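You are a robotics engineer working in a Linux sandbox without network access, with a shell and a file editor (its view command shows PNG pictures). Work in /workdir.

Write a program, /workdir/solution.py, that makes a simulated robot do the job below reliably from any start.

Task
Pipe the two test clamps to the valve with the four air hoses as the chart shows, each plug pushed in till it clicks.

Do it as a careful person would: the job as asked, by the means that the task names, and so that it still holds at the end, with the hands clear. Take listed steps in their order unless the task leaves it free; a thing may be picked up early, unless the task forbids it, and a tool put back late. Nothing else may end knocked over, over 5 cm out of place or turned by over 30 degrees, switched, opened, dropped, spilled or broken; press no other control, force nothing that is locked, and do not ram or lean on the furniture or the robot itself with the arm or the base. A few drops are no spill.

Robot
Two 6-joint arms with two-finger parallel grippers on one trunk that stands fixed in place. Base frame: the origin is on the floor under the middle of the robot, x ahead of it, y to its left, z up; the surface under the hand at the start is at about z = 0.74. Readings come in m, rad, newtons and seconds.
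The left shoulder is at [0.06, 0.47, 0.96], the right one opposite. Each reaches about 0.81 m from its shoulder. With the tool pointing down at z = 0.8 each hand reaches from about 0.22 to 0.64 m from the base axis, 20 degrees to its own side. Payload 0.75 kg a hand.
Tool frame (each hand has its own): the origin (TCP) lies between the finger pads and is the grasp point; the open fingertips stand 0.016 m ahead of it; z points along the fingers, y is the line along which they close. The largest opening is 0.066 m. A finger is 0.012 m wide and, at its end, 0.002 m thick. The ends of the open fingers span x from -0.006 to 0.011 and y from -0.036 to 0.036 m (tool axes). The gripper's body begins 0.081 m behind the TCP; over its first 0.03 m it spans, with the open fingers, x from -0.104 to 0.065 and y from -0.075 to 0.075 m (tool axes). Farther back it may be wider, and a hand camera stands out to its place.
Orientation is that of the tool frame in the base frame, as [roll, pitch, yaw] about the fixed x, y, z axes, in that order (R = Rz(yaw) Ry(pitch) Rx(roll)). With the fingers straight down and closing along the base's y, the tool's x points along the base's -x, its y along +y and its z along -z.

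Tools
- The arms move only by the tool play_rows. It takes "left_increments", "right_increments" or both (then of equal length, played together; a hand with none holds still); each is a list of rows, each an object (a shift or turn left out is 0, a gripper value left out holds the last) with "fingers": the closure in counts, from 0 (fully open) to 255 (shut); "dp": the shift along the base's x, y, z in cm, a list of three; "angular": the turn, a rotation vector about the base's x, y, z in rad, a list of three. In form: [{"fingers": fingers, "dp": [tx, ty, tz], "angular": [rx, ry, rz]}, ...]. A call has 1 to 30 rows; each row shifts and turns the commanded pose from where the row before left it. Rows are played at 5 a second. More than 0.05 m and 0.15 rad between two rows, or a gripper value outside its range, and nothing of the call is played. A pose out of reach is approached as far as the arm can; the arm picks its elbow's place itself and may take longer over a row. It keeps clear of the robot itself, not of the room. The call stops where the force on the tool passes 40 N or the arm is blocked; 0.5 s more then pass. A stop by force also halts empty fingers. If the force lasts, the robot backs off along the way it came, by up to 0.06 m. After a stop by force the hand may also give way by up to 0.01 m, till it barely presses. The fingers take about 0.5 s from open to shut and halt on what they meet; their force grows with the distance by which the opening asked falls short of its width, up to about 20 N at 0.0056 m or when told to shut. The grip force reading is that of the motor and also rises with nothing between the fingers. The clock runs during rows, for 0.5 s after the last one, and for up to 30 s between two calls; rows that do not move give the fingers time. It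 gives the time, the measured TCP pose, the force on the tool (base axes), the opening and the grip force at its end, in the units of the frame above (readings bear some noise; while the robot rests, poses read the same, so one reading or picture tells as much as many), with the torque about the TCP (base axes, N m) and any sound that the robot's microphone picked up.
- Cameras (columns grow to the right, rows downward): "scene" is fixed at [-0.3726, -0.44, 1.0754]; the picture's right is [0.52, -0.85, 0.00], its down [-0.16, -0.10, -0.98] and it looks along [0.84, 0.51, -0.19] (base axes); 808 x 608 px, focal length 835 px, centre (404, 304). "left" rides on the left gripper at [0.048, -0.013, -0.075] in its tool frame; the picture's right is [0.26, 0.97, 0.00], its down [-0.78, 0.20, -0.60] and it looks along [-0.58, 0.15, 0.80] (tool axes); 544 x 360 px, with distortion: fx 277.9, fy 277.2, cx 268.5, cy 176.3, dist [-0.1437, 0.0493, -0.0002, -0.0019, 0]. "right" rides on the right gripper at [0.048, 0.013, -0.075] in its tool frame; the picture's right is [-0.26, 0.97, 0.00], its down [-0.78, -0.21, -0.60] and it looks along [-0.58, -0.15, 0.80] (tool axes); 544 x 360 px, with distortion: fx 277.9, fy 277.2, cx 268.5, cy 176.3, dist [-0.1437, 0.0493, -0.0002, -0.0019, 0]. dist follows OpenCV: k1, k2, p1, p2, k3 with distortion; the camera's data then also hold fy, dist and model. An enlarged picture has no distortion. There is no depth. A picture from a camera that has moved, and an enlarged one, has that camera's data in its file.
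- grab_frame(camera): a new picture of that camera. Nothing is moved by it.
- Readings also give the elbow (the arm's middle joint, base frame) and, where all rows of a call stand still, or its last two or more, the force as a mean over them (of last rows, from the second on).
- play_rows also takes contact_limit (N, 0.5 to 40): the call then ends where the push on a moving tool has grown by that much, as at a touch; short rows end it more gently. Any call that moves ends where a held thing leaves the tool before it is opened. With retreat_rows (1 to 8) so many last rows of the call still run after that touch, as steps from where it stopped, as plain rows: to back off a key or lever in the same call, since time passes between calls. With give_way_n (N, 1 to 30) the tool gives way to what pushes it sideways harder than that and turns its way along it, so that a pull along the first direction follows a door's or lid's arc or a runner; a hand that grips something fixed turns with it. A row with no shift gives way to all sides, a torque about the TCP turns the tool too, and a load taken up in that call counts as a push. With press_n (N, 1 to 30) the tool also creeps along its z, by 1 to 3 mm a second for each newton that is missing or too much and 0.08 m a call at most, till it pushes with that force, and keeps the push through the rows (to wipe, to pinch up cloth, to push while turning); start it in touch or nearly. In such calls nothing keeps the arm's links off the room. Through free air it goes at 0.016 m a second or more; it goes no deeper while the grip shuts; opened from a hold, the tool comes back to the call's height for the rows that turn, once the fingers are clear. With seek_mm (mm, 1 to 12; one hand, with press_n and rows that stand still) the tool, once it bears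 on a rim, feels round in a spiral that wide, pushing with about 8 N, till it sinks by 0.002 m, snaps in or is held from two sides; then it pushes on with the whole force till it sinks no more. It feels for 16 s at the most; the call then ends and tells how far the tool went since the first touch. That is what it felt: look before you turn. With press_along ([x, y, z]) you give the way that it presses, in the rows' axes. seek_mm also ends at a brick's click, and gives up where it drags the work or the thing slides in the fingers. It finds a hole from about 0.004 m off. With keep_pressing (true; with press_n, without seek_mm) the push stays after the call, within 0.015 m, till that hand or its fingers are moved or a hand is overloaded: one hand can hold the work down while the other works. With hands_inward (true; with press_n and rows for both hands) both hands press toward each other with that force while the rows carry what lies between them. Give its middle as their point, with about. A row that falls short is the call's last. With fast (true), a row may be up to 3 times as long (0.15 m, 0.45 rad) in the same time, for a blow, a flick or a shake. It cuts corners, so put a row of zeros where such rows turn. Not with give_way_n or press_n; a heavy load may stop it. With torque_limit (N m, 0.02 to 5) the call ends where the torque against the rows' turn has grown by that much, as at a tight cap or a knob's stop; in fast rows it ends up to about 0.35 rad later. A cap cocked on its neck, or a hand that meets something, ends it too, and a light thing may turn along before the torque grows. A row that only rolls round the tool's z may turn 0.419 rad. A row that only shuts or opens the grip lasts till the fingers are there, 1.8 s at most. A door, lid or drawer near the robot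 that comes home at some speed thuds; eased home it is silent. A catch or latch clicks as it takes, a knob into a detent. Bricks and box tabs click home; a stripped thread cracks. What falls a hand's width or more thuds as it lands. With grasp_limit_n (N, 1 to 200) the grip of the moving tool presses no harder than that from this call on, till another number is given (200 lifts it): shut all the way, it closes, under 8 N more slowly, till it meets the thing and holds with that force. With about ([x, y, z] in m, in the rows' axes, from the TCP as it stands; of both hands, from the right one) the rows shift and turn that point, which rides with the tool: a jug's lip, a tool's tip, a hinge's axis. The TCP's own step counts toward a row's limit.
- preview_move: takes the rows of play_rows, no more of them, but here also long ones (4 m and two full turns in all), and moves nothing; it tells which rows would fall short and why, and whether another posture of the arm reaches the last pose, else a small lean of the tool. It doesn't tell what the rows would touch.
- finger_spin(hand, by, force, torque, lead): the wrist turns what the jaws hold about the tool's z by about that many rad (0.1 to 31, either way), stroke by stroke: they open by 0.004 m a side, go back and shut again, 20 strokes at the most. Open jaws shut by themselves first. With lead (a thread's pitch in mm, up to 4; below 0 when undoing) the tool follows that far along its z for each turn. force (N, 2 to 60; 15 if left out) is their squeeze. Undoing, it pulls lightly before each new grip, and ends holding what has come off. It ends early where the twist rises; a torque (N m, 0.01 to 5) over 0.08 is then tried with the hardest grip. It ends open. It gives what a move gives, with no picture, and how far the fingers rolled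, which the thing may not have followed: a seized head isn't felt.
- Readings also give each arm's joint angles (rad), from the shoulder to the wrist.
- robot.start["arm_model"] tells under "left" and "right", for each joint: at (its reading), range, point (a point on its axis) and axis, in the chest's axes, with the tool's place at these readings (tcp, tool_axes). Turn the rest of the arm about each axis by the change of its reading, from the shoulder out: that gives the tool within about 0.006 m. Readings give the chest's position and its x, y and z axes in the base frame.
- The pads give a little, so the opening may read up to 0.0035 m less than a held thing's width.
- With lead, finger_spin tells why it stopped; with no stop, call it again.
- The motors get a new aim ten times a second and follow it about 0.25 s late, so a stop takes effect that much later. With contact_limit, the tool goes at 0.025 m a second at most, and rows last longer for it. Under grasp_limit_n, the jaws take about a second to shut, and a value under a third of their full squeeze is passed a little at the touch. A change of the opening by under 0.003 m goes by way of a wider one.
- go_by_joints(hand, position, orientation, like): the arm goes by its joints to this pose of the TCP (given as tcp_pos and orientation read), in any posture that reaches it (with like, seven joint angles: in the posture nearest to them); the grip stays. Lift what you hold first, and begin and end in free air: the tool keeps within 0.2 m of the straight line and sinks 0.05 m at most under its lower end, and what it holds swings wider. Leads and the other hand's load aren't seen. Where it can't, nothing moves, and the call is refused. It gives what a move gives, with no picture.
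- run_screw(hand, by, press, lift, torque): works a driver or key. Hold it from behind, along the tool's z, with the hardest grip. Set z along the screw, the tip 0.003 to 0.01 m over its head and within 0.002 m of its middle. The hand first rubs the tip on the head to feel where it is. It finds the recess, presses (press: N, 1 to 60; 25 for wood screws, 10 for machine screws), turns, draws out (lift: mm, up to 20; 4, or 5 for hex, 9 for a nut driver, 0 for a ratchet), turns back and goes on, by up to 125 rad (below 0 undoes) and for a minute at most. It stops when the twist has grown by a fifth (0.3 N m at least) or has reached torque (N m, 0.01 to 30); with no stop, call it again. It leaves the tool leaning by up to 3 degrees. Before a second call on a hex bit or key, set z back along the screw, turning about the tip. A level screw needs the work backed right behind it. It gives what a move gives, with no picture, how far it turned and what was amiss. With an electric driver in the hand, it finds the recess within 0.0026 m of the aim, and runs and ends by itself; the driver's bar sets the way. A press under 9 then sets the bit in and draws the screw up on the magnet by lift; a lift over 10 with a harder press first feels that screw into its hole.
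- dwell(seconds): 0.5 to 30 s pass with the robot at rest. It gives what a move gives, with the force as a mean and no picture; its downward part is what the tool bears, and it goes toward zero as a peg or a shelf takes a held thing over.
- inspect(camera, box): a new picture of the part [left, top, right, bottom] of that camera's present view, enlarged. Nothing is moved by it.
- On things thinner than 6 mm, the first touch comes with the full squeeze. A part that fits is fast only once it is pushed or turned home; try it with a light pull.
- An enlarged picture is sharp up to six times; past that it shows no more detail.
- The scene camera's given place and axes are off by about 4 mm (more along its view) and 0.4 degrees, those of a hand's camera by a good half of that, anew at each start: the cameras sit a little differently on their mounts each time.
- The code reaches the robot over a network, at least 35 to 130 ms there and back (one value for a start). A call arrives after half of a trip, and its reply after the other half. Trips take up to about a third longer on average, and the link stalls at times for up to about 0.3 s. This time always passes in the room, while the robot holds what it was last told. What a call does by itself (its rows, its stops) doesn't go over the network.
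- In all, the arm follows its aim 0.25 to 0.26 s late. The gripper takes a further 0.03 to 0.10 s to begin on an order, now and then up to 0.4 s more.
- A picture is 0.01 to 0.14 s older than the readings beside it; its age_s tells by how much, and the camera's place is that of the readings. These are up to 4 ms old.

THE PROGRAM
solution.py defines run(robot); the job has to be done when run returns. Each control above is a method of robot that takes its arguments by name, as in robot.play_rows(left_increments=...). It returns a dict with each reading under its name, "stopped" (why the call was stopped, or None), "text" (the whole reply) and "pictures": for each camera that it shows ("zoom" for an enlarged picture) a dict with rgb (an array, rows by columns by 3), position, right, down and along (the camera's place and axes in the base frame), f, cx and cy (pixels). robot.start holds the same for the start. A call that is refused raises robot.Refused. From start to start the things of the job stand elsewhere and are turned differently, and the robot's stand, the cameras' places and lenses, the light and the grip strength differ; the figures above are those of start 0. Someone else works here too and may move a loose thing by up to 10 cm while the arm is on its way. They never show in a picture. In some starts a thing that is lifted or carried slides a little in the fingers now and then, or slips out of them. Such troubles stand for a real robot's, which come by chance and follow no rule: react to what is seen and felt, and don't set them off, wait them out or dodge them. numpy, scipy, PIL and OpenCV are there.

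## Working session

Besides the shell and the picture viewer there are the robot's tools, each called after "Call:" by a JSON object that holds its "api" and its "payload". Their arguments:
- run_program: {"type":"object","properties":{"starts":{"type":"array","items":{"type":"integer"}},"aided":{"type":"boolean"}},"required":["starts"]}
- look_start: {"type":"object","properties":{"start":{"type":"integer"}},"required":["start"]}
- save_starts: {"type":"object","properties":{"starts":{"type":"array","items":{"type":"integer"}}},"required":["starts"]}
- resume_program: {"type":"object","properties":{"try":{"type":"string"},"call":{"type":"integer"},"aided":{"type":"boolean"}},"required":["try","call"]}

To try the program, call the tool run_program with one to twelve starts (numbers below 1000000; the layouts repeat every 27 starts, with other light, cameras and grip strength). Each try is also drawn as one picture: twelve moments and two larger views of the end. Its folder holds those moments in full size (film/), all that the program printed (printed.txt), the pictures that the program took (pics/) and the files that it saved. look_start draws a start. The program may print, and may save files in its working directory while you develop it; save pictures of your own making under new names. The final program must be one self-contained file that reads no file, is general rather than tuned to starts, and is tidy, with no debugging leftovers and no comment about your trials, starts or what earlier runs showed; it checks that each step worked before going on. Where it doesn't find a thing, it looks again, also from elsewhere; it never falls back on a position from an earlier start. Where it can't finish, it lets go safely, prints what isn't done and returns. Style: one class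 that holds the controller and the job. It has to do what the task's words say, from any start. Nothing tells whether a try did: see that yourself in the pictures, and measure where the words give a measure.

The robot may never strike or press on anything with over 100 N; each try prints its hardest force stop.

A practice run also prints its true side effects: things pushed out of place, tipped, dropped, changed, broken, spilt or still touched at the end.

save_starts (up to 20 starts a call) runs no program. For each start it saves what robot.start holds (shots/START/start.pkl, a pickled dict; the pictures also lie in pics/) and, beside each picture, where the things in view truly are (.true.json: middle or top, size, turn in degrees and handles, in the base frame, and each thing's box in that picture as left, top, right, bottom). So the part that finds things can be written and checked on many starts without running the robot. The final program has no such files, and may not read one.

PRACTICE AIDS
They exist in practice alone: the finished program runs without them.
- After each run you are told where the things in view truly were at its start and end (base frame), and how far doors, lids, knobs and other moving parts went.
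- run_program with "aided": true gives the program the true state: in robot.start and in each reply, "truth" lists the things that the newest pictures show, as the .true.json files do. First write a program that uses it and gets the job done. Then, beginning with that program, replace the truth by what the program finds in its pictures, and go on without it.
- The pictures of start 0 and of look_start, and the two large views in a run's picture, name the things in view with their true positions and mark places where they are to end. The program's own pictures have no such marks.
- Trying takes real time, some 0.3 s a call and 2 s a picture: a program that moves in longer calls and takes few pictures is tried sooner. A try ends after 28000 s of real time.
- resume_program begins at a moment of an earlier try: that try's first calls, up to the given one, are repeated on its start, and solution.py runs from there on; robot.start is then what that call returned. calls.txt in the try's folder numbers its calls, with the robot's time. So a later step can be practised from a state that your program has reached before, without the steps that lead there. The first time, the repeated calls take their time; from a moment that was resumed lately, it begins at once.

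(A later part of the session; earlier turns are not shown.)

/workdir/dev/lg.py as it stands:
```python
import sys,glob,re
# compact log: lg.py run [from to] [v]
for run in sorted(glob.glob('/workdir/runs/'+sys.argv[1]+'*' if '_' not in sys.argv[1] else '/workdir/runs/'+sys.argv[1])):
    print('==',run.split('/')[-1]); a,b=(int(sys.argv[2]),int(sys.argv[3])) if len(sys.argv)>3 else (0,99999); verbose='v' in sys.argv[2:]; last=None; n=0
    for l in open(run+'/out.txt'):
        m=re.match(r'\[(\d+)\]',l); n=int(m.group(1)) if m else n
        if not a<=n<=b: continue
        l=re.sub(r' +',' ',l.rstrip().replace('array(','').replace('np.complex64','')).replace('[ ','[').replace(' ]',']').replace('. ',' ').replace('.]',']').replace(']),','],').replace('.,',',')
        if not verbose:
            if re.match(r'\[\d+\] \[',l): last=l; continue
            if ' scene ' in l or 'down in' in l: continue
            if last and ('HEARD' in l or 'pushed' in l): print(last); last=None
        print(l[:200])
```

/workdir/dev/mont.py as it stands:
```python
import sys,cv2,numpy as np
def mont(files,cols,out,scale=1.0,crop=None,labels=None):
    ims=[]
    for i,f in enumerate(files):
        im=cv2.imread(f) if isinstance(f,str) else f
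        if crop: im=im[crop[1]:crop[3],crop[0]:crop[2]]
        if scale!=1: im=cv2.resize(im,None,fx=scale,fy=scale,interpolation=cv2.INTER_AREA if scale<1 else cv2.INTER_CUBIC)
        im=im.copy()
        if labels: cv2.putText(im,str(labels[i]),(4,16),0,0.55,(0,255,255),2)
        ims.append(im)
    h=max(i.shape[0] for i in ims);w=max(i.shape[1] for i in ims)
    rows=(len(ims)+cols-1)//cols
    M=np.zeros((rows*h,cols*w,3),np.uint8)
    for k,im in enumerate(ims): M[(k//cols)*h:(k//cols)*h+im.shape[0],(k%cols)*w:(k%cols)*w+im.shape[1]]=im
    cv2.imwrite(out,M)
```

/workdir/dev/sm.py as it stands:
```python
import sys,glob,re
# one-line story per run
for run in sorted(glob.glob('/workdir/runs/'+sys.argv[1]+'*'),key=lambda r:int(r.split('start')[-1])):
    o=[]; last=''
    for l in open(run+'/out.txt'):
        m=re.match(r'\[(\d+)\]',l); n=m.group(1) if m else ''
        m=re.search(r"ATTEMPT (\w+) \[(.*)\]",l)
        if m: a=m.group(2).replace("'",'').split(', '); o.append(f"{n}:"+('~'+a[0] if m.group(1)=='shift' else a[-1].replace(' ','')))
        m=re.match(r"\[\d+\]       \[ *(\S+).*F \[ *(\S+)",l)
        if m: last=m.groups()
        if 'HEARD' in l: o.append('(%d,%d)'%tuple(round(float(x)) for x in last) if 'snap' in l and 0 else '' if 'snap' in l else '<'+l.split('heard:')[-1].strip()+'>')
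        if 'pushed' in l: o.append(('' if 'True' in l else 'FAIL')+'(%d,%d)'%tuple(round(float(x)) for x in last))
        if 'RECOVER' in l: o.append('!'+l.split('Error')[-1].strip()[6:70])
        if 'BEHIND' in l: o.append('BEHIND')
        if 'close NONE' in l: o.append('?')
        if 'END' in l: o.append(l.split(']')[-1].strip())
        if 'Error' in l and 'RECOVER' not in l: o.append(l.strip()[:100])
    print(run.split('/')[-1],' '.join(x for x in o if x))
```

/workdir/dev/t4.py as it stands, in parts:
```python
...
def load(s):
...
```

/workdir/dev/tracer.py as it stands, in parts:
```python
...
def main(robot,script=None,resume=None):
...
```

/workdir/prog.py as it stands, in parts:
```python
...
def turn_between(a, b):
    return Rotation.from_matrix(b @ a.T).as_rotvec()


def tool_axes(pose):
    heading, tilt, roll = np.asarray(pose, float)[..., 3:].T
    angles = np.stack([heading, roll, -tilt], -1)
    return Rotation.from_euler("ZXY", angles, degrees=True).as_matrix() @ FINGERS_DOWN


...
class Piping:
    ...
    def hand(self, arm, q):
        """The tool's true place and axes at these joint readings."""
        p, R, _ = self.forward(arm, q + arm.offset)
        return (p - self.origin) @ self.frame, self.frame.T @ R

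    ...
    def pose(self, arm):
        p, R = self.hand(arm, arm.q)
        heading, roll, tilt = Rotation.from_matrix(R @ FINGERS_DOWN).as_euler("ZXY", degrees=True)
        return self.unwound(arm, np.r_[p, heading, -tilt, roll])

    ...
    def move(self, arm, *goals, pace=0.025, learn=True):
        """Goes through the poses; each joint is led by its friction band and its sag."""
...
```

```bash
cd /workdir && sed -n 700,1100p prog.py; cat dev/tracer.py; cat src/stub.py
```

```text
            possible = (self.overreach(arm, poses) < 0) & ~self.collides(poses) & ~self.collides(drawn_back(poses, 0.05))
            costs = crowding + (ways[:, 2] / 15) ** 2 + (spot.radius == HOSE_RADIUS) * (1 + ways[:, 1] / 40)
            grips += [SimpleNamespace(arm=arm, spot=spot, pose=pose, opening=fingers.sum(), cost=cost, to_insert=to_insert)
                      for pose, cost in zip(poses[possible], costs[possible])]
        return sorted(grips, key=lambda grip: grip.cost)

    def look_closely(self, grip, colour):
        """The grip as it has to be, seen from just above it."""
        view = self.picture(grip.arm, HOVER)
        scene = self.scene(self.survey([view]), colour)
        spots = scene.plugs if grip.spot.radius == SLEEVE_RADIUS else scene.bits
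        spots = [spot for spot in spots if length(spot.place - grip.spot.place) < 0.04]
        if grip.spot.radius == SLEEVE_RADIUS:
            for plug in spots:
                self.measure_lying(view, plug)
        grips = [other for other in self.grips(grip.arm, scene, spots, grip.to_insert)
                 if abs(wrap(other.pose[3] - grip.pose[3])) < 60]
        return min(grips, default=None, key=lambda other: other.cost + length(other.pose[4:] - grip.pose[4:]) / 8
                   + length(other.spot.place - grip.spot.place) / 0.01)

    def home_in(self, grip, colour):
        """Hovers over the spot, and looks again till the grip is as planned."""
        arm, misses = grip.arm, 0
        self.move(arm, drawn_back(grip.pose, 0.13), pace=0.035)
        self.set_fingers(arm, 0.027 if grip.pose[0] > -0.05 else 0.045)
        for _ in range(4):
            self.move(arm, drawn_back(shifted(grip.pose, np.r_[0.01 * misses * along(grip.pose[3]), 0]), 0.05 + 0.01 * misses))
            seen = self.look_closely(grip, colour)
            if not seen:
                misses += 1
            elif length(seen.pose[:3] - grip.pose[:3]) < 0.014 and abs(wrap(seen.pose[3:] - grip.pose[3:])).max() < 12:
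                return seen
            if misses > 2:
                break
            grip = seen or grip
        raise RuntimeError(f"no hold on the {colour} hose where it was seen")

    def touch_down(self, arm, pose):
        """Comes down along the fingers in short steps till their tips touch the bench."""
        for distance in (0.036, 0.026, 0.018, 0.012, 0.008, 0.005, 0.002, -0.001, -0.004, -0.007):
            sag, force = arm.sag, arm.force[2]
            self.move(arm, drawn_back(pose, distance))
            if distance < 0.015 and arm.force[2] > force + 6:
                arm.sag = sag
                self.move(arm, drawn_back(self.pose(arm), 0.001))
                return

    def take(self, grip, colour):
        """Comes down over the spot till the fingertips touch the bench, and shuts the fingers."""
        arm = grip.arm
        self.tried_spots.append(grip.spot.place)
        grip = self.home_in(grip, colour)
        self.set_fingers(arm, grip.opening)
        self.touch_down(arm, grip.pose)
        self.set_fingers(arm, 0)
        self.check_hold(arm, grip.spot.radius)
        arm.put_down = drawn_back(self.pose(arm), 0.003)
        self.move(arm, drawn_back(self.pose(arm), 0.04))
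        self.check_hold(arm, grip.spot.radius)
        self.tried_spots.pop()
        return grip

    @staticmethod
    def check_hold(arm, radius):
        if not -0.0035 < arm.gap - 2 * radius < 0.001:
            raise RuntimeError(f"the {arm.name} fingers do not hold what they should")

    @staticmethod
    def over_bench(pose):
        """The nearest pose in which a hand can turn freely in front of the rig."""
        return np.r_[min(pose[0], -0.09), pose[1], max(pose[2], 0.065), pose[3:]]

    def let_go(self, arm):
        self.set_fingers(arm, max(arm.gap, 0.004) + 0.01)
        arm.put_down = None
        self.move(arm, drawn_back(self.pose(arm), 0.03))
        self.move(arm, drawn_back(self.pose(arm), 0.1))
        self.set_fingers(arm, FULL_OPENING)

    def plan_shift(self, scene, end):
        """The grip and goal that leave the end of the hose best placed for the arm that fits it."""
        def beyond(values, limit):
            return 100 * np.maximum(values - limit, 0)

        arm, side = scene.arm, scene.arm.side
        goals = np.array(list(product(np.arange(-0.06, self.edge + 0.04, -0.02), np.arange(-0.15, 0.56, 0.02) * side,
                                      np.array([65, 90, 115]) * side)))
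        places, headings, ones = goals[:, :2], goals[:, 2], np.ones(len(goals))
        clearance = cv2.distanceTransform((~scene.others).astype(np.uint8), cv2.DIST_L2, 5) / 1000
        spots = [spot for spot in scene.plugs + scene.bits if length(spot.place - end) < 0.3]
        best = (np.inf, None, None)
        for grip in [grip for each in self.arms for grip in self.grips(each, scene, spots, False)]:
            spot, trail = grip.spot, length(end - grip.spot.place)
            forwards = spot.heading + 180 * (along(spot.heading) @ (end - spot.place)[:2] < 0)
            swing, way = wrap(headings - forwards), places - spot.place[:2]
            landing = places + trail * along(headings)
            picks = np.c_[landing, 0.016 * ones, headings, TILT * ones, 0 * ones]
            drops = np.c_[places, (grip.pose[2] + 0.004) * ones, grip.pose[3] + swing, grip.pose[4] * ones, 0 * ones]
            cost = (grip.cost + (grip.arm is not arm) + 12 * trail + 4 * length(way) + abs(swing) / 60
                    + 2 * self.failures_at(spot)
                    + beyond(self.overreach(arm, picks), -0.03) + beyond(-length(landing - end[:2]), -0.04)
                    + beyond(landing[:, 0], -0.07) / 3 + beyond(self.edge - landing[:, 0], -0.08) / 2
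                    + beyond(-sample(clearance, landing), -0.03) + beyond(-sample(clearance, places), -0.02) / 2)
            possible = self.overreach(grip.arm, drops) < 0
            if scene.anchors:
                slack = max(HOSE_LENGTH - trail - 0.08, length(spot.place - scene.anchors[0]))
                possible &= length(places - scene.anchors[0][:2]) < slack
            else:
                cost += beyond(-way @ along(forwards), 0) / 8
            choice = np.where(possible, cost, np.inf).argmin()
            if possible[choice] and cost[choice] < best[0]:
                best = (cost[choice], grip, drops[choice])
        if best[1] is None:
            raise RuntimeError(f"the {scene.colour} hose offers no hold")
        return best[1:]

    def failures_at(self, spot):
        return sum(length(spot.place - tried) < 0.025 for tried in self.tried_spots)

    def shift(self, scene, end):
        """Carries the end of a hose to a free place within its arm's reach."""
        planned, goal = self.plan_shift(scene, end)
        arm = self.take(planned, scene.colour).arm
        lift = [0, 0, min(0.04 + 0.55 * length(end - planned.spot.place), 0.15)]
        self.move(arm, self.over_bench(shifted(arm.put_down, lift)), self.over_bench(shifted(goal, lift)), goal)
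        self.let_go(arm)

    def lay_out(self, arm, port):
        """Lifts the whole hose by the plug in hand and lays it down with its tail beside the rig."""
        pose, to_port = self.pose(arm), [0, port[1], 0]
        peeled = np.r_[pose[:2] - 0.1 * along(pose[3]), 0.3, pose[3], TILT, 0]
        hanging = np.r_[-0.07, 0.4 * arm.side, 0.5, pose[3], 42, 0]
        self.move(arm, peeled, hanging, *shifted(LAYING * arm.mirror, to_port), pace=0.02)
        arm.put_down = shifted(SET_ASIDE * arm.mirror, to_port)

    # ---- Plugging in ----

    def measure_held(self, arm, colour, expected, last):
        """Where the plug is in the fingers ([x, y, z, tilt, skew]) and where the port is."""
        view = self.picture(arm, SLIT)
        maps = self.material_maps(view, colour)

        def parts(x):
            return plug_parts(view.tcp + view.tool @ x[:3], view.tool @ plug_axis(x)) + port_parts(x[5:])

        spread = np.array([0.004, 0.0015, 0.001, 4, 1, 0.003, 0.003, 0.003])
        return fit_outline(view, maps, parts, last, expected, spread)[0]

    @staticmethod
    def in_line(layout, roll, distance):
        """The pose that has the plug on the port's axis with its tip this far before the port."""
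        pose = np.array([0, 0, 0, 0, layout[3], roll], float)
        pose[:3] = layout[5:] - [distance, 0, 0] - tool_axes(pose) @ (layout[:3] + NOSE * plug_axis(layout))
        return pose

    def mouth(self, arm, layout):
        """The pose that has the plug's tip at the port, leaning no more than the arm's reach demands."""
        for roll in -arm.side * np.arange(31):
            if self.overreach(arm, self.in_line(layout, roll, -0.02)) < 0:
                break
        return shifted(self.in_line(layout, roll, 0), arm.bias)

    def line_up(self, arm, colour, expected, layout, aim):
        """Brings the plug's tip just before the port, measuring both on the way."""
        mouth = shifted(self.mouth(arm, layout), aim)
        self.move(arm, shifted(mouth, [-0.036, 0, 0]))
        for distance in (0.028, 0.019, 0.005):
            for _ in range(6):
                rest = mouth[0] - self.pose(arm)[0]
                if rest > distance:
                    self.advance(arm, mouth, 0.001 + rest / 8)
            if distance > 0.01:
                self.check_hold(arm, SLEEVE_RADIUS)
                layout = self.measure_held(arm, colour, expected, layout)
                mouth = shifted(self.mouth(arm, layout), aim)
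        if layout[0] > 0.009 or self.collides(shifted(mouth, [SEATED - 0.004, 0, 0])):
            raise RuntimeError(f"the {colour} plug has shifted in the fingers")
        return layout, mouth

    def push(self, arm, mouth):
        """Pushes along the port's axis, ever harder, till the plug clicks or sticks. Gives the depth."""
        free, force, depth = arm.force[0], 0, self.pose(arm)[0] - mouth[0]
        self.heard = ""
        while not self.clicked() and depth < 0.02 and force < (13 if depth < ENTERED else 45):
            before = depth
            if force:
                self.press(arm, mouth, force)
            else:
                self.advance(arm, mouth, 0.0015, learn=False)
            depth, resistance = self.pose(arm)[0] - mouth[0], free - arm.force[0]
            if depth - before < 0.001 or (not force and resistance > 3):
                force += 3
            if length(arm.force) > 32 or (depth < ENTERED and resistance > 11):
                break
        if self.clicked():
            self.press(arm, mouth, min(force, 12))
        self.aim(arm, [arm.q + arm.sag])
        return depth

    def clicked(self):
        return self.heard.rfind("snap") > self.heard.rfind("pop")

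    def push_from_behind(self, arm, mouth, layout):
        """Takes hold of a plug that is half in behind its sleeve, where the fingers cannot slide, and pushes."""
        behind = shifted(mouth, [layout[0] - 0.022, 0, 0])
        self.set_fingers(arm, 0.02)
        self.move(arm, shifted(behind, [0.002, 0, 0]))
        self.advance(arm, behind, 0.003)
        self.advance(arm, behind, 0.002)
        self.set_fingers(arm, 0)
        self.push(arm, behind)

    def insert(self, arm, colour, name):
        """Pushes the plug in hand into its port till it clicks."""
        layout = expected = np.r_[0.002, 0, 0.0103, TILT, 0, PORTS[name]]
        before = shifted(self.mouth(arm, layout), [-0.043, 0, 0])
        self.move(arm, before)
        for aim in AIMS * [1, arm.side, 1]:
            layout, mouth = self.line_up(arm, colour, expected, layout, aim)
            entered = self.push(arm, mouth) > ENTERED
            if self.clicked():
                arm.bias += np.clip(aim + (self.pose(arm) - mouth)[:3], -0.002, 0.002) * [0, 0.4, 0.4]
            elif entered:
                self.push_from_behind(arm, mouth, layout)
            if entered or self.clicked():
                break
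        if not self.clicked():
            raise RuntimeError(f"the {colour} plug does not click into {name}")

    def plug_in(self, grip, colour):
        arm = self.take(grip, colour).arm
        name = next(name for name in CHART[colour] if name not in self.fitted)
        if self.ports_fitted(colour):
            self.move(arm, self.over_bench(self.pose(arm)), self.over_bench(np.r_[PORTS[name], 0, TILT, 0]))
        else:
            self.lay_out(arm, PORTS[name])
        self.insert(arm, colour, name)
        self.fitted.add(name)
        self.heights, self.tries[colour] = self.obstacles(), 0
        self.let_go(arm)

    # ---- The job ----

    def put_back(self, arm):
        if arm.put_down is not None and arm.gap > 0.002:
            above, pose = drawn_back(arm.put_down, 0.04), self.pose(arm)
            self.move(arm, np.r_[min(pose[0], -0.06), pose[1:]], self.over_bench(pose), self.over_bench(above), above, arm.put_down)

    def recover(self):
        """Lays down what a hand still holds and lifts both hands clear."""
        for arm in self.arms:
            self.attempt(self.put_back, arm)
            if arm.gap < 0.05:
                self.attempt(self.let_go, arm)

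    def next_step(self, bench):
        """The colour, method and arguments of the most promising step.

        A hose that is begun is finished first, and of crossed hoses the upper one goes first.
        """
        scenes = [self.scene(bench, colour) for colour in CHART if len(self.ports_fitted(colour)) < 2]
        options = []
        for order, scene in enumerate(scenes):
            rank = order / 2 + 1.5 * self.tries[scene.colour] - 10 * len(scene.anchors)
            rank += sum(8 * self.lies_under(bench.masks, scene.colour, other.colour) for other in scenes)
            for grip in self.grips(scene.arm, scene, scene.plugs, True):
                cost = grip.cost + 2 * self.failures_at(grip.spot) + 0.5 * (np.sin(np.radians(grip.spot.heading)) * scene.arm.side < 0)
                options.append((rank + cost, scene.colour, self.plug_in, grip, scene.colour))
            end = self.loose_end(scene)
            if end is not None:
                options.append((rank + 4.5, scene.colour, self.shift, scene, end))
        if not options:
            raise RuntimeError("no loose hose is in sight")
        return min(options, key=lambda option: option[0])[1:]

    def do_step(self, variant):
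        colour, step, *arguments = self.next_step(self.overview(variant))
        self.tries[colour] += 1
        step(*arguments)

    def attempt(self, step, *arguments):
        """Whether the step went through."""
        try:
            step(*arguments)
            return True
        except (RuntimeError, self.robot.Refused) as setback:
            print(f"Setback: {setback}.")
            return False

    def work(self):
        self.find_rig()
        self.pipe()

    def pipe(self):
        setbacks = 0
        for _ in range(ROUNDS):
            if len(self.fitted) == len(PORTS):
                break
            if not self.attempt(self.do_step, setbacks):
                setbacks += 1
                self.recover()
        for arm in self.arms:
            self.attempt(self.park, arm)


def run(robot):
    Piping(robot).work()
"""dev harness: runs prog.Piping with logging, overlays, snapshots"""
import sys,os,time,pickle,traceback,importlib
sys.path[:0]=['/workdir','/workdir/dev']
import prog
from prog import *
np.set_printoptions(precision=1,suppress=True,linewidth=220)
BG={'blue':(255,80,0),'black':(0,0,0),'green':(0,170,0),'red':(0,0,255),'brass':(0,200,255)}
MM=np.array([1000,1000,1000,1,1,1])
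def px(p): return (int((p[1]-GRID[0,0,1])*1000),int((p[0]-GRID[0,0,0])*1000))
class Rec:
    def __init__(s,robot,n=0): s._r=robot; s.start=robot.start; s.Refused=robot.Refused; s.log=[]; s.n=n; s.truth=[]; s.rgb=None
    def __getattr__(s,k):
        f=getattr(s._r,k)
        def g(**kw):
            r=f(**kw); s.n+=1
            if r.get('pictures'): s.rgb=list(r['pictures'].values())[0]['rgb']; s.truth=r.get('truth') or []
            t=r.get('text','')
            for l in t.split('\n'):
                if 'heard' in l: P('   HEARD',l)
                elif k not in('inspect','grab_frame') and not l.startswith(('time:','left_','right_','chest ','left joints allow','right joints allow','stopped in')): P('   TEXT',l)
            if r.get('stopped'): P('   STOPPED',r['stopped'])
            return r
        return g
OUT=None; RB=None
def P(*a):
    if OUT: print(f'[{RB.n}]',*a,file=OUT,flush=True)
def overlay(view,parts,col,im):
    k=im.shape[1]/view.light.shape[1]
    for m,pts in parts:
        cv2.polylines(im,[cv2.convexHull(np.rint(((project(view,pts)+.5)*k-.5)*16).astype(np.int32))],True,col,1,cv2.LINE_AA,4)
SHARE=[0]
_fit=prog.fit_outline
def fit(view,maps,parts_of,start,*a,**k):
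    r=_fit(view,maps,parts_of,start,*a,**k); x=r[0]; SHARE[0]=r[1]
    if OUT:
        im=np.ascontiguousarray(view.rgb[...,::-1]); overlay(view,parts_of(start),(0,255,255),im); overlay(view,parts_of(x),(255,0,255),im)
        cv2.putText(im,'%.2f'%r[1],(480,20),0,.6,(255,255,255),2); cv2.imwrite(f'v{RB.n:04d}_fit.jpg',im)
    return r
prog.fit_outline=fit
class T(Piping):
    def picture(s,arm,*a,**k):
        v=super().picture(arm,*a,**k); v.rgb=s.robot.rgb; v.n=s.robot.n; v.truth=s.robot.truth
        pickle.dump(v if 0 else dict(q=v.q,gap=v.gap,arm=arm.name,lens=v.lens,tcp=v.tcp,tool=v.tool,place=v.place,axes=v.axes,bench=arm.bench,eye=arm.eye,eye_axes=arm.eye_axes,truth=v.truth,origin=s.origin,frame=s.frame,rgb=v.rgb),open(f'view{v.n:04d}.pkl','wb'))
        return v
    def true_plugs(s,view,colour):
        return [((np.array(t['centre'])-s.origin)@s.frame,t['yaw']+90) for t in view.truth if t['name']==colour+' hose plug']
    def find_rig(s):
        super().find_rig(); P('rig',s.origin*1000,heading_of(s.frame[:,0]).round(1),'edge',s.edge,[np.degrees(a.offset) for a in s.arms],[np.round(a.bench,2) for a in s.arms])
    def survey(s,views):
        B=super().survey(views); B.views=views
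        im=np.full(GRID.shape,150,np.uint8); im[np.any([v.seen for v in views],0)]=255
        for n in B.masks: im[B.masks[n]]=BG[n]
        for p in B.plugs: cv2.line(im,px(p.place),px(p.place[:2]+.05*along(p.heading)),(255,0,255),2)
        if len(views)>1: s._im=im; s._imn=s.robot.n; s.save()
        return B
    def overview(s,*a):
        s.snap(); P('ROUND t',round(s.reply['time']),'fitted',len(s.fitted)); return super().overview(*a)
    def save(s): cv2.imwrite(f'v{s._imn:04d}_top.png',s._im[::-1,::-1][40:])
    def scene(s,B,colour,*a,**k):
        S=super().scene(B,colour,*a,**k); views=B.views
        if len(views)>1:
            for p in S.bits: cv2.circle(s._im,px(p.place),1,(0,255,255),-1)
            s.save()
        else: cv2.imwrite(f'v{s.robot.n:04d}_near.jpg',views[0].rgb[...,::-1])
        P('  scene',colour,len(views),[(np.round(p.place[:2]*1000),int(p.heading),round(float(p.score),2)) for p in S.plugs],len(S.bits),'| true',list({(*np.round(p[:3]*1000).astype(int).tolist(),int(wrap(h))) for v in views for p,h in s.true_plugs(v,colour)}))
        return S
    def plan_shift(s,*a,**k):
        P('  end',a[1]*1000); t=time.time(); r=super().plan_shift(*a,**k); g,goal=r[:2]
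        P('  tow plan',g.arm.name,'r',g.spot.radius,g.pose*MM,'open',round(g.opening*1000),'cost',round(g.cost,2),'->',goal*MM,round(time.time()-t,1))
        cv2.arrowedLine(s._im,px(g.pose),px(goal),(0,120,255),2,tipLength=.05); s.save(); return r
    def look_closely(s,*a,**k):
        g=super().look_closely(*a,**k); P('  close',*((g.pose*MM,'open',round(g.opening*1000),'cost',round(g.cost,2)) if g else ['NONE'])); return g
    def take(s,grip,*a,**k):
        cv2.circle(s._im,px(grip.pose),16,(0,120,255),2); s.save(); P(' take',grip.arm.name,grip.spot.radius,grip.pose*MM,'cost',round(grip.cost,2)); g=super().take(grip,*a,**k)
        P('  taken err',(drawn_back(grip.arm.put_down,-.003)-g.pose)*MM,'gap',round(grip.arm.gap*1000,1),'grip',s.reply[grip.arm.name+'_gripper_force']); return g
    def measure_held(s,arm,*a,**k):
        t=time.time(); r=super().measure_held(arm,*a,**k); P('  held',r[:5]*[1000,1000,1000,1,1],'port',r[5:]*1000,'pose',s.pose(arm)*MM,'gap',round(arm.gap*1000,1),'share %.2f'%SHARE[0]); return r
    def aim(s,arm,aims,*a,**k):
        super().aim(arm,aims,*a,**k)
        if getattr(s,'_verbose',0): P('     ',(s.pose(arm)-s.unwound(arm,s._ref))*MM,'F',arm.force,'gap',round(arm.gap*1000,1),'tip',s.true_tip(arm))
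    def true_tip(s,arm):
        tcp=s.origin+s.frame@s.pose(arm)[:3]
        ts=[t for t in s.reply.get('truth') or [] if 'plug' in t['name'] and length(np.array(t['centre'])-tcp)<0.025]
        if not ts: return None
        t=ts[0]; o=np.array([min((.435,.485,.535),key=lambda v:abs(v-s.origin[0])),min((-.04,.01,.05),key=lambda v:abs(v-s.origin[1])),.74])
        c=np.array(t['centre']); port=min(ROW+o,key=lambda p:length(p-c)); h=wrap(t['yaw']+90)
        return np.r_[(c+np.r_[.0285*along(h),0]-port)*1000,h]
    def verbose(s,f,*a,**k):
        s._verbose=1
        try: return f(*a,**k)
        finally: s._verbose=0
    def touch_down(s,arm,pose,*a,**k):
        s._ref=pose; n=s.robot.n; r=super().touch_down(arm,pose,*a,**k); P('  down in',s.robot.n-n); return r
    def push(s,arm,mouth,*a,**k):
        s._ref=mouth; P('  push from',(s.pose(arm)-mouth)*MM,'mouth',mouth*MM,'F',arm.force); r=s.verbose(super().push,arm,mouth,*a,**k); P('  pushed',s.clicked(),round(r*1000,1),'bias',arm.bias*1000); return r
    def let_go(s,arm,*a,**k):
        P('  let go',arm.name,s.pose(arm)*MM,'gap',round(arm.gap*1000,1)); super().let_go(arm,*a,**k)
    def attempt(s,step,*a):
        def logged(*a):
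            try: step(*a)
            except RuntimeError as e: P('  RECOVER',repr(e)); raise
        return super().attempt(logged,*a)
    def next_step(s,*a):
        r=super().next_step(*a); P('ATTEMPT',r[1].__name__,[r[0]]+([next(n for n in CHART[r[0]] if n not in s.fitted)] if r[1].__name__=='plug_in' else [])); return r
    def lies_under(s,m,a,b):
        r=super().lies_under(m,a,b)
        if r: P('  under',a,b)
        return r
    def lay_out(s,*a):
        super().lay_out(*a); s.shot('laid')
    def push_from_behind(s,*a):
        P('  BEHIND'); super().push_from_behind(*a)
    def shot(s,tag=''):
        r=s.robot.grab_frame(camera='scene'); cv2.imwrite(f'v{s.robot.n:04d}_scene.jpg',r['pictures']['scene']['rgb'][...,::-1])
        P('  shot',tag,[(t['name'].split()[0],*np.round(((np.array(t['centre'])-s.origin)@s.frame)*1000).astype(int).tolist(),int(wrap(t['yaw']+90))) for t in r.get('truth') or [] if 'plug' in t['name']])
    def tail(s,colour,arm):
        r=s.robot.grab_frame(camera='scene'); cv2.imwrite(f'v{s.robot.n:04d}_scene.jpg',r['pictures']['scene']['rgb'][...,::-1]); p=s.pose(arm)
        ts=[((np.array(t['centre'])-s.origin)@s.frame,t) for t in r.get('truth') or [] if t['name']==colour+' hose plug']
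        return [(*np.round(c*1000).astype(int).tolist(),int(wrap(t['yaw']+90)),t.get('tilt')) for c,t in ts if length(c-p[:3])>0.04]
    def snap(s):
        d={k:v for k,v in s.__dict__.items() if k not in('robot','sightings','_im')}; d['reply']={k:v for k,v in d['reply'].items() if k!='pictures'}
        pickle.dump(d,open(f'snap{s.robot.n}.pkl','wb'))
def main(robot,script=None,resume=None):
    global OUT,RB
    OUT=open('out.txt','w'); RB=Rec(robot,resume[1] if resume else 0); t0=time.time()
    try:
        if resume:
            C=T.__new__(T); C.__dict__.update(pickle.load(open(f'/workdir/runs/{resume[0]}/snap{resume[1]}.pkl','rb'))); C.robot=RB; C.sightings=[]
            for a in C.arms: a.__dict__.setdefault('limits',(np.array([[-3.05433, 3.05433], [-1.81514, 1.22173], [0.03491, 3.10669], [-3.05433, 3.05433], [-1.8326, 2.19911], [-3.05433, 3.05433]])+[.1,-.1]).T)
        else: C=T(RB)
        script(C) if script else C.work()
        P('END fitted',len(C.fitted),'t',C.reply['time'],'real',round(time.time()-t0)); print('fitted',len(C.fitted))
    except BaseException:
        P(traceback.format_exc()); print(traceback.format_exc()[-600:])
import sys; sys.path[:0]=['/workdir','/workdir/dev']
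import tracer
def run(robot): tracer.main(robot)
```

View /workdir/start0/pics/000_scene.png

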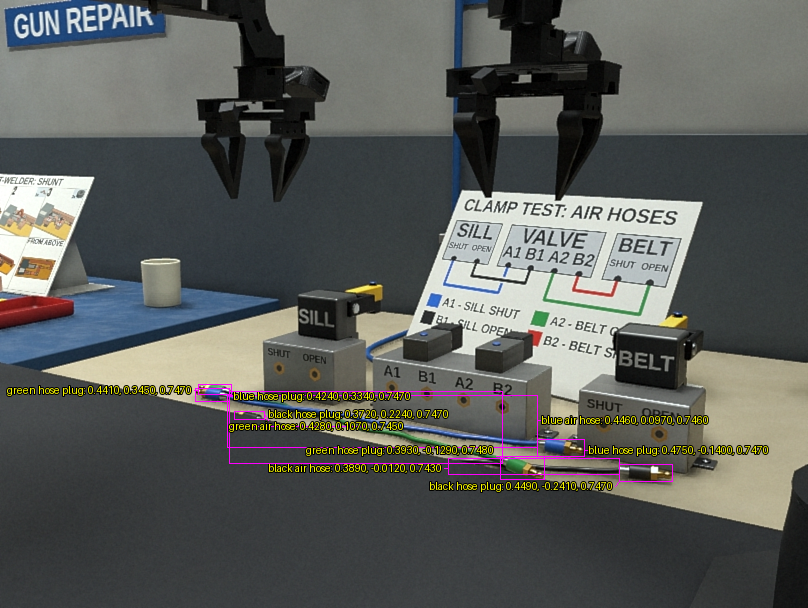

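```bash
cd /workdir && ls runs | tail -30; python3 dev/sm.py 025 | cut -c1-200 | head -150; nproc
```

```text
017_start2
017_start3
017_start4
017_start5
018_start5
019_start5
020_start1
020_start2
020_start5
021_start1
021_start3
022_start0
022_start3
023_start0
024_start0
025_start0
025_start1
025_start2
025_start3
025_start4
025_start5
026_start2
027_start2
028_start3
029_start3
030_start3
030_start4
030_start8
031_start3
032_start3
025_start0 32:B1 (14,4) 89:SILLOPEN (15,-3) 140:B2 (14,3) 193:BELTSHUT (13,0) 244:A1 (16,-4) 300:SILLSHUT (16,-4) 354:A2 ? ? !green plug has shifted in the fingers') 402:A2 (14,-1) 457:BELTOPEN (12,0)
025_start1 32:B1 (15,-3) 87:SILLOPEN (15,0) 141:B2 FAIL(-2,-1) FAIL(-2,3) FAIL(-2,1) FAIL(-2,3) !red plug does not click into B2') 259:A1 (15,0) 320:SILLSHUT (16,-2) 379:B2 FAIL(1,0) (15,-1) 460:~red 
025_start2 32:B1 (15,-5) 91:SILLOPEN (15,4) 146:B2 (14,1) 203:BELTSHUT (14,-5) 254:A1 FAIL(1,5) (16,1) 336:SILLSHUT (16,0) 392:~green 419:A2 FAIL(-2,1) FAIL(0,2) FAIL(-3,4) FAIL(-1,-3) !green plug doe
025_start3 32:B2 (14,3) 91:BELTSHUT (15,0) 145:A1 (16,-1) 201:B1 (16,6) 258:SILLOPEN FAIL(1,4) (13,2) 330:~blue !left arm was stopped: stopped in row 15 (left hand): the force o 362:~blue !old on the 
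025_start4 32:B2 FAIL(0,-2) (14,-1) 107:BELTSHUT FAIL(0,2) (13,0) 179:A1 FAIL(3,-4) (15,4) 253:SILLSHUT (13,-1) 301:~black 327:B1 (13,-5) 381:SILLOPEN (12,-3) 431:~green 458:A2 !green plug has shifted
025_start5 32:~blue 58:A1 (15,-1) 113:SILLSHUT !left arm fell short') 126:SILLSHUT !left arm fell short') 139:SILLSHUT !left arm fell short') 152:~blue !left arm fell short') 165:~blue !left arm fell 
2
```

```bash
cd /workdir && python3 dev/vm.py 025_start0 'v*top.png' '[0:9]' 2 800; ls runs/025_start0 | grep -E 'snap|top' | tr '\n' ' '; cat dev/vm.py
```

```text
snap135.pkl snap188.pkl snap239.pkl snap28.pkl snap295.pkl snap349.pkl snap396.pkl snap452.pkl snap84.pkl v0032_top.png v0089_top.png v0140_top.png v0193_top.png v0244_top.png v0300_top.png v0354_top.png v0402_top.png v0457_top.png import sys,glob,os; sys.path.insert(0,'/workdir/dev')
from mont import mont
import cv2
# vm.py run pattern [slice] cols width
run=sys.argv[1]; run=sorted(glob.glob('/workdir/runs/'+run+'*'))[-1]
fs=sorted(glob.glob(run+'/'+sys.argv[2]))
sel=eval('fs'+sys.argv[3]) if sys.argv[3].startswith('[') else [f for f in fs if ''.join(c for c in os.path.basename(f) if c.isdigit()).lstrip('0') in sys.argv[3].split(',')]
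cols=int(sys.argv[4]); w=int(sys.argv[5]); ims=[]
for f in sel:
    im=cv2.imread(f); k=w/im.shape[1]; ims.append(cv2.resize(im,None,fx=k,fy=k,interpolation=cv2.INTER_AREA))
mont(ims,cols,'/workdir/tmp/p1.png',1,None,[os.path.basename(f)[:-4] for f in sel])
```

View /workdir/tmp/p1.png

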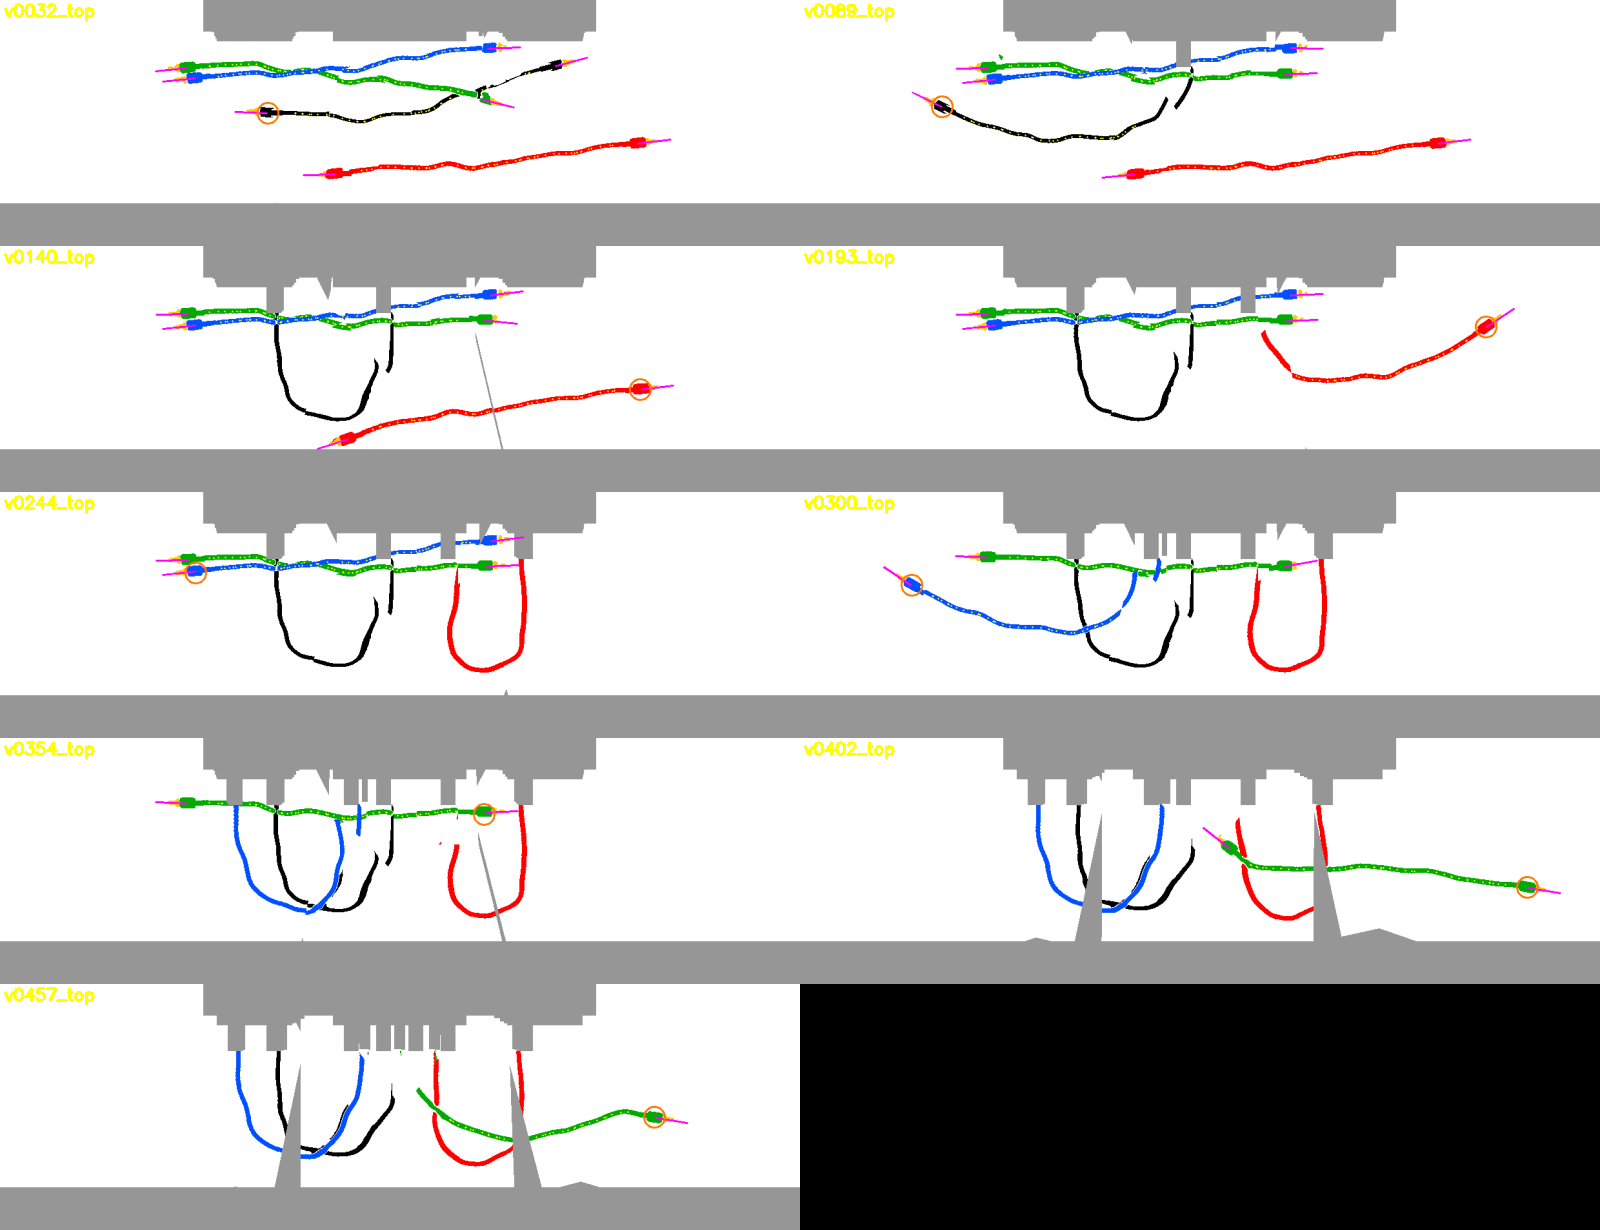

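```bash
cd /workdir && grep -h "body" runs/025_start5/out.txt | head -3 | cut -c1-400; python3 dev/lg.py 025_start5 109 122 | cut -c1-220
cat > solution.py <<'EOF'
import sys; sys.path[:0]=['/workdir','/workdir/dev']
import tracer, pickle
from tracer import *
def script(C):
    C.origin=np.array([0,0,.74]); out=[]
    arm=C.arms[0]
    C.move(arm,np.array([.36,.35,.12,0,0,0]))
    for y in (.1,.2,.3,.38,.46,.55):
        for h,t in ((90,20),(90,0),(-90,20),(-90,0),(45,20),(135,20),(0,20),(-45,20)):
            rows=[]; p,R=C.hand(arm,arm.aim); cur=C.pose(arm)
            path=[np.array([.36,(y+.35)/2,.08,h/2,t/2,0]),np.array([.34,y,.016,h,t,0])]+[np.array([x,y,.016,h,t,0]) for x in np.arange(.32,.135,-.01)]
            for q in path:
                R2=tool_axes(q); rows.append({'dp':list(100*(q[:3]-p)),'angular':list(turn_between(R,R2))}); p,R=q[:3],R2
            r=C.robot._r.preview_move(left_increments=rows); out.append((y,h,t,r['text']))
    pickle.dump(out,open('prev.pkl','wb'))
def run(robot): tracer.main(robot,script)
EOF
```

```text
[116]    TEXT left hand out of reach, approached as far as the arm can: row 3 (row 3: the arm would meet the robot's body; short by 0.004 m and 0.0 rad)
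[129]    TEXT left hand out of reach, approached as far as the arm can: row 4 (row 4: the arm would meet the robot's body; short by 0.02 m and 0.0 rad)
[142]    TEXT left hand out of reach, approached as far as the arm can: row 3 (row 3: the arm would meet the robot's body; short by 0.005 m and 0.0 rad)
== 025_start5
[113] under red black
[113] under red blue
[113] under red green
[113] under blue black
[113] under green black
[113] ATTEMPT plug_in ['blue', 'SILL SHUT']
[113] take left 0.0075 [-222 440.6 17.1 92 20 0] cost 0.0
[116] TEXT left hand out of reach, approached as far as the arm can: row 3 (row 3: the arm would meet the robot's body; short by 0.004 m and 0.0 rad)
[116] RECOVER RuntimeError('the left arm fell short')
[116] let go left [-227.6 422.8 88.4 92.3 21.5 0.9] gap 44.5
[120] ROUND t 159 fitted 1
```

Call:
{"api": "run_program", "payload": {"starts": [5], "aided": true}}

```text
start 5: the program ran to its end; ended at 6 s after 49 calls; force stops 0; side effects: none; picture: runs/033_start5/film.png
truly, at the start (base frame, m): blue air hose middle [0.345, 0.034, 0.746]; blue hose plug middle [0.261, 0.256, 0.747], turned 31.0 degrees; blue hose plug middle [0.389, -0.199, 0.747], turned -179.0 degrees; black air hose middle [0.307, 0.026, 0.746]; black hose plug middle [0.371, 0.253, 0.747], turned -4.0 degrees; green air hose middle [0.302, -0.056, 0.745]; green hose plug middle [0.364, -0.287, 0.747], turned -169.0 degrees; red air hose middle [0.276, -0.033, 0.743]; red hose plug middle [0.328, 0.199, 0.747], turned -13.0 degrees; red hose plug middle [0.243, -0.269, 0.747], turned 171.0 degrees
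truly, at the end (base frame, m): blue air hose middle [0.345, 0.034, 0.746]; blue hose plug middle [0.261, 0.256, 0.747], turned 31.0 degrees; blue hose plug middle [0.389, -0.199, 0.747], turned -179.0 degrees; black air hose middle [0.307, 0.026, 0.746]; black hose plug middle [0.371, 0.253, 0.747], turned -4.0 degrees; green air hose middle [0.302, -0.056, 0.745]; green hose plug middle [0.364, -0.287, 0.747], turned -169.0 degrees; red air hose middle [0.276, -0.033, 0.743]; red hose plug middle [0.328, 0.199, 0.747], turned -13.0 degrees; red hose plug middle [0.243, -0.269, 0.747], turned 171.0 degrees
fitted 0
```

```bash
cd /workdir && python3 - <<'EOF'
import pickle,re
o=pickle.load(open('runs/033_start5/prev.pkl','rb'))
print(o[32][3][:900])
import numpy as np
xs=[.36,.34]+list(np.arange(.32,.135,-.01))
for y,h,t,tx in o:
    m=re.search(r'rows? (\d+)',tx)
    print(y,h,t, (round(xs[int(m.group(1))-1],2), re.findall(r"row \d+: ([^;]*);",tx)[:1]) if m else tx[:60])
EOF
```

```text
left hand would fall short: row 10, 11, 12, 13, 14, 15, 16, 17, 18, 19, 20, 21 (row 10: the arm would meet the robot's body; short by 0.005 m and 0.0 rad; no clear posture reaches the last pose from here)
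0.1 90 20 (np.float64(0.25), ["the arm would meet the robot's body"])
0.1 90 0 (np.float64(0.23), ["the arm would meet the robot's body"])
0.1 -90 20 (np.float64(0.24), ["the arm would meet the robot's body"])
0.1 -90 0 (np.float64(0.23), ["the arm would meet the robot's body"])
0.1 45 20 (np.float64(0.25), ["the arm would meet the robot's body"])
0.1 135 20 (0.34, ['joint 6 at its end (1 is at the shoulder)'])
0.1 0 20 (np.float64(0.26), ["the arm would meet the robot's body"])
0.1 -45 20 (np.float64(0.25), ["the arm would meet the robot's body"])
0.2 90 20 (np.float64(0.25), ["the arm would meet the robot's body"])
0.2 90 0 (np.float64(0.23), ["the arm would meet the robot's body"])
0.2 -90 20 (np.float64(0.24), ["the arm would meet the robot's body"])
0.2 -90 0 (np.float64(0.23), ["the arm would meet the robot's body"])
0.2 45 20 (np.float64(0.25), ["the arm would meet the robot's body"])
0.2 135 20 (0.34, ['joint 6 at its end (1 is at the shoulder)'])
0.2 0 20 (np.float64(0.26), ["the arm would meet the robot's body"])
0.2 -45 20 (np.float64(0.25), ["the arm would meet the robot's body"])
0.3 90 20 (np.float64(0.25), ["the arm would meet the robot's body"])
0.3 90 0 (np.float64(0.23), ["the arm would meet the robot's body"])
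0.3 -90 20 (np.float64(0.24), ["the arm would meet the robot's body"])
0.3 -90 0 (np.float64(0.23), ["the arm would meet the robot's body"])
0.3 45 20 (np.float64(0.25), ["the arm would meet the robot's body"])
0.3 135 20 (np.float64(0.27), ['joint 6 at its end (1 is at the shoulder)'])
0.3 0 20 (np.float64(0.26), ["the arm would meet the robot's body"])
0.3 -45 20 (np.float64(0.25), ["the arm would meet the robot's body"])
0.38 90 20 (np.float64(0.25), ["the arm would meet the robot's body"])
0.38 90 0 (np.float64(0.23), ["the arm would meet the robot's body"])
0.38 -90 20 (np.float64(0.24), ["the arm would meet the robot's body"])
0.38 -90 0 (np.float64(0.23), ["the arm would meet the robot's body"])
0.38 45 20 (np.float64(0.25), ["the arm would meet the robot's body"])
0.38 135 20 (np.float64(0.22), ["the arm would meet the robot's body"])
0.38 0 20 (0.34, ["the arm can't take that pose from this posture"])
0.38 -45 20 (np.float64(0.25), ["the arm would meet the robot's body"])
0.46 90 20 (np.float64(0.25), ["the arm would meet the robot's body"])
0.46 90 0 (np.float64(0.24), ["the arm would meet the robot's body"])
0.46 -90 20 (np.float64(0.24), ["the arm would meet the robot's body"])
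0.46 -90 0 (np.float64(0.24), ["the arm would meet the robot's body"])
0.46 45 20 (np.float64(0.25), ["the arm would meet the robot's body"])
0.46 135 20 (np.float64(0.22), ["the arm would meet the robot's body"])
0.46 0 20 (np.float64(0.26), ["the arm would meet the robot's body"])
0.46 -45 20 (np.float64(0.25), ["the arm would meet the robot's body"])
0.55 90 20 (np.float64(0.25), ["the arm would meet the robot's body"])
0.55 90 0 (np.float64(0.23), ["the arm would meet the robot's body"])
0.55 -90 20 (np.float64(0.24), ["the arm would meet the robot's body"])
0.55 -90 0 (np.float64(0.23), ["the arm would meet the robot's body"])
0.55 45 20 (np.float64(0.25), ["the arm would meet the robot's body"])
0.55 135 20 (np.float64(0.22), ["the arm would meet the robot's body"])
0.55 0 20 (np.float64(0.26), ["the arm would meet the robot's body"])
0.55 -45 20 (np.float64(0.25), ["the arm would meet the robot's body"])
```

```bash
cd /workdir && cat > solution.py <<'EOF'
import sys; sys.path[:0]=['/workdir','/workdir/dev']
import tracer, pickle
from tracer import *
def script(C):
    C.origin=np.array([0,0,.74]); out=[]
    arm=C.arms[0]
    C.move(arm,np.array([.36,.25,.12,0,0,0]))
    y=.2
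    for z in (.016,.04,.07,.11):
        for h,t,ro in ((90,20,0),(90,20,-15),(90,20,15),(90,20,25),(90,0,0),(90,0,-20),(90,0,20),(0,20,0),(0,0,0),(0,-20,0),(60,20,0),(60,20,15),(-90,20,0),(-90,20,-15)):
            rows=[]; p,R=C.hand(arm,arm.aim); cur=C.pose(arm)
            xs=np.r_[.29,np.arange(.28,.14,-.005)]
            path=[np.array([x,y,z,h,t,ro]) for x in xs]
            for q in path:
                R2=tool_axes(q); rows.append({'dp':list(100*(q[:3]-p)),'angular':list(turn_between(R,R2))}); p,R=q[:3],R2
            r=C.robot._r.preview_move(left_increments=rows); out.append((z,h,t,ro,xs,r['text']))
    pickle.dump(out,open('prev.pkl','wb'))
def run(robot): tracer.main(robot,script)
EOF
```

```text
(no output)
```

Call:
{"api": "run_program", "payload": {"starts": [5,0], "aided": true}}

```text
start 5: the program ran to its end; ended at 6 s after 57 calls; force stops 0; side effects: none; picture: runs/034_start5/film.png
truly, at the start (base frame, m): blue air hose middle [0.345, 0.034, 0.746]; blue hose plug middle [0.261, 0.256, 0.747], turned 31.0 degrees; blue hose plug middle [0.389, -0.199, 0.747], turned -179.0 degrees; black air hose middle [0.307, 0.026, 0.746]; black hose plug middle [0.371, 0.253, 0.747], turned -4.0 degrees; green air hose middle [0.302, -0.056, 0.745]; green hose plug middle [0.364, -0.287, 0.747], turned -169.0 degrees; red air hose middle [0.276, -0.033, 0.743]; red hose plug middle [0.328, 0.199, 0.747], turned -13.0 degrees; red hose plug middle [0.243, -0.269, 0.747], turned 171.0 degrees
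truly, at the end (base frame, m): blue air hose middle [0.345, 0.034, 0.746]; blue hose plug middle [0.261, 0.256, 0.747], turned 31.0 degrees; blue hose plug middle [0.389, -0.199, 0.747], turned -179.0 degrees; black air hose middle [0.307, 0.026, 0.746]; black hose plug middle [0.371, 0.253, 0.747], turned -4.0 degrees; green air hose middle [0.302, -0.056, 0.745]; green hose plug middle [0.364, -0.287, 0.747], turned -169.0 degrees; red air hose middle [0.276, -0.033, 0.743]; red hose plug middle [0.328, 0.199, 0.747], turned -13.0 degrees; red hose plug middle [0.243, -0.269, 0.747], turned 171.0 degrees
fitted 0

start 0: the program ran to its end; ended at 10 s after 57 calls; force stops 0; side effects: none; picture: runs/034_start0/film.png
truly, at the start (base frame, m): blue air hose middle [0.446, 0.097, 0.746]; blue hose plug middle [0.424, 0.334, 0.747], turned 7.0 degrees; blue hose plug middle [0.475, -0.14, 0.747], turned -176.0 degrees; black air hose middle [0.389, -0.012, 0.743]; black hose plug middle [0.372, 0.224, 0.747], turned -2.0 degrees; black hose plug middle [0.449, -0.241, 0.747], turned -166.0 degrees; green air hose middle [0.428, 0.107, 0.745]; green hose plug middle [0.441, 0.345, 0.747], turned 5.0 degrees; green hose plug middle [0.393, -0.129, 0.748], turned 166.0 degrees; red air hose middle [0.3, -0.13, 0.743]; red hose plug middle [0.329, -0.366, 0.747], turned -174.0 degrees
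truly, at the end (base frame, m): blue air hose middle [0.446, 0.097, 0.746]; blue hose plug middle [0.424, 0.334, 0.747], turned 7.0 degrees; blue hose plug middle [0.475, -0.14, 0.747], turned -176.0 degrees; black air hose middle [0.389, -0.012, 0.743]; black hose plug middle [0.372, 0.224, 0.747], turned -2.0 degrees; black hose plug middle [0.449, -0.241, 0.747], turned -166.0 degrees; green air hose middle [0.428, 0.107, 0.745]; green hose plug middle [0.441, 0.345, 0.747], turned 5.0 degrees; green hose plug middle [0.393, -0.129, 0.748], turned 166.0 degrees; red air hose middle [0.3, -0.13, 0.743]; red hose plug middle [0.329, -0.366, 0.747], turned -174.0 degrees
fitted 0
```

```bash
cd /workdir && python3 - <<'EOF'
import pickle,re,numpy as np
from collections import defaultdict
for s in (5,0):
    o=pickle.load(open(f'runs/034_start{s}/prev.pkl','rb')); T=defaultdict(list)
    for z,h,t,ro,xs,tx in o:
        m=re.search(r'rows? (\d+)',tx)
        T[h,t,ro].append((str(round(xs[int(m.group(1))-1]*1000))+('' if 'body' in tx else '?')) if m else '-')
    for k,v in T.items(): print(s,k,*v)
EOF
```

```text
5 (90, 20, 0) 250 235 225 -
5 (90, 20, -15) 280? 265? 245? 220?
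5 (90, 20, 15) 220 220 215 145
5 (90, 20, 25) 215 215 215 150
5 (90, 0, 0) 245 230 220 -
5 (90, 0, -20) 290? 290? 280? 250?
5 (90, 0, 20) 215 215 210 145
5 (0, 20, 0) 265 250 195 -
5 (0, 0, 0) 230 200 185 -
5 (0, -20, 0) 185 185 185 -
5 (60, 20, 0) 260 245 230 -
5 (60, 20, 15) 235 235 220 150
5 (-90, 20, 0) 245 230 225 -
5 (-90, 20, -15) 220 220 215 145
0 (90, 20, 0) 250 235 225 -
0 (90, 20, -15) 280? 265? 245? 220?
0 (90, 20, 15) 220 220 215 145
0 (90, 20, 25) 215 215 210 150
0 (90, 0, 0) 245 230 220 -
0 (90, 0, -20) 290? 290? 280? 250?
0 (90, 0, 20) 215 215 210 145
0 (0, 20, 0) 265 255 195 -
0 (0, 0, 0) 230 200 185 -
0 (0, -20, 0) 185 185 185 -
0 (60, 20, 0) 260 245 230 -
0 (60, 20, 15) 235 235 220 150
0 (-90, 20, 0) 250 230 225 -
0 (-90, 20, -15) 220 220 215 145
```

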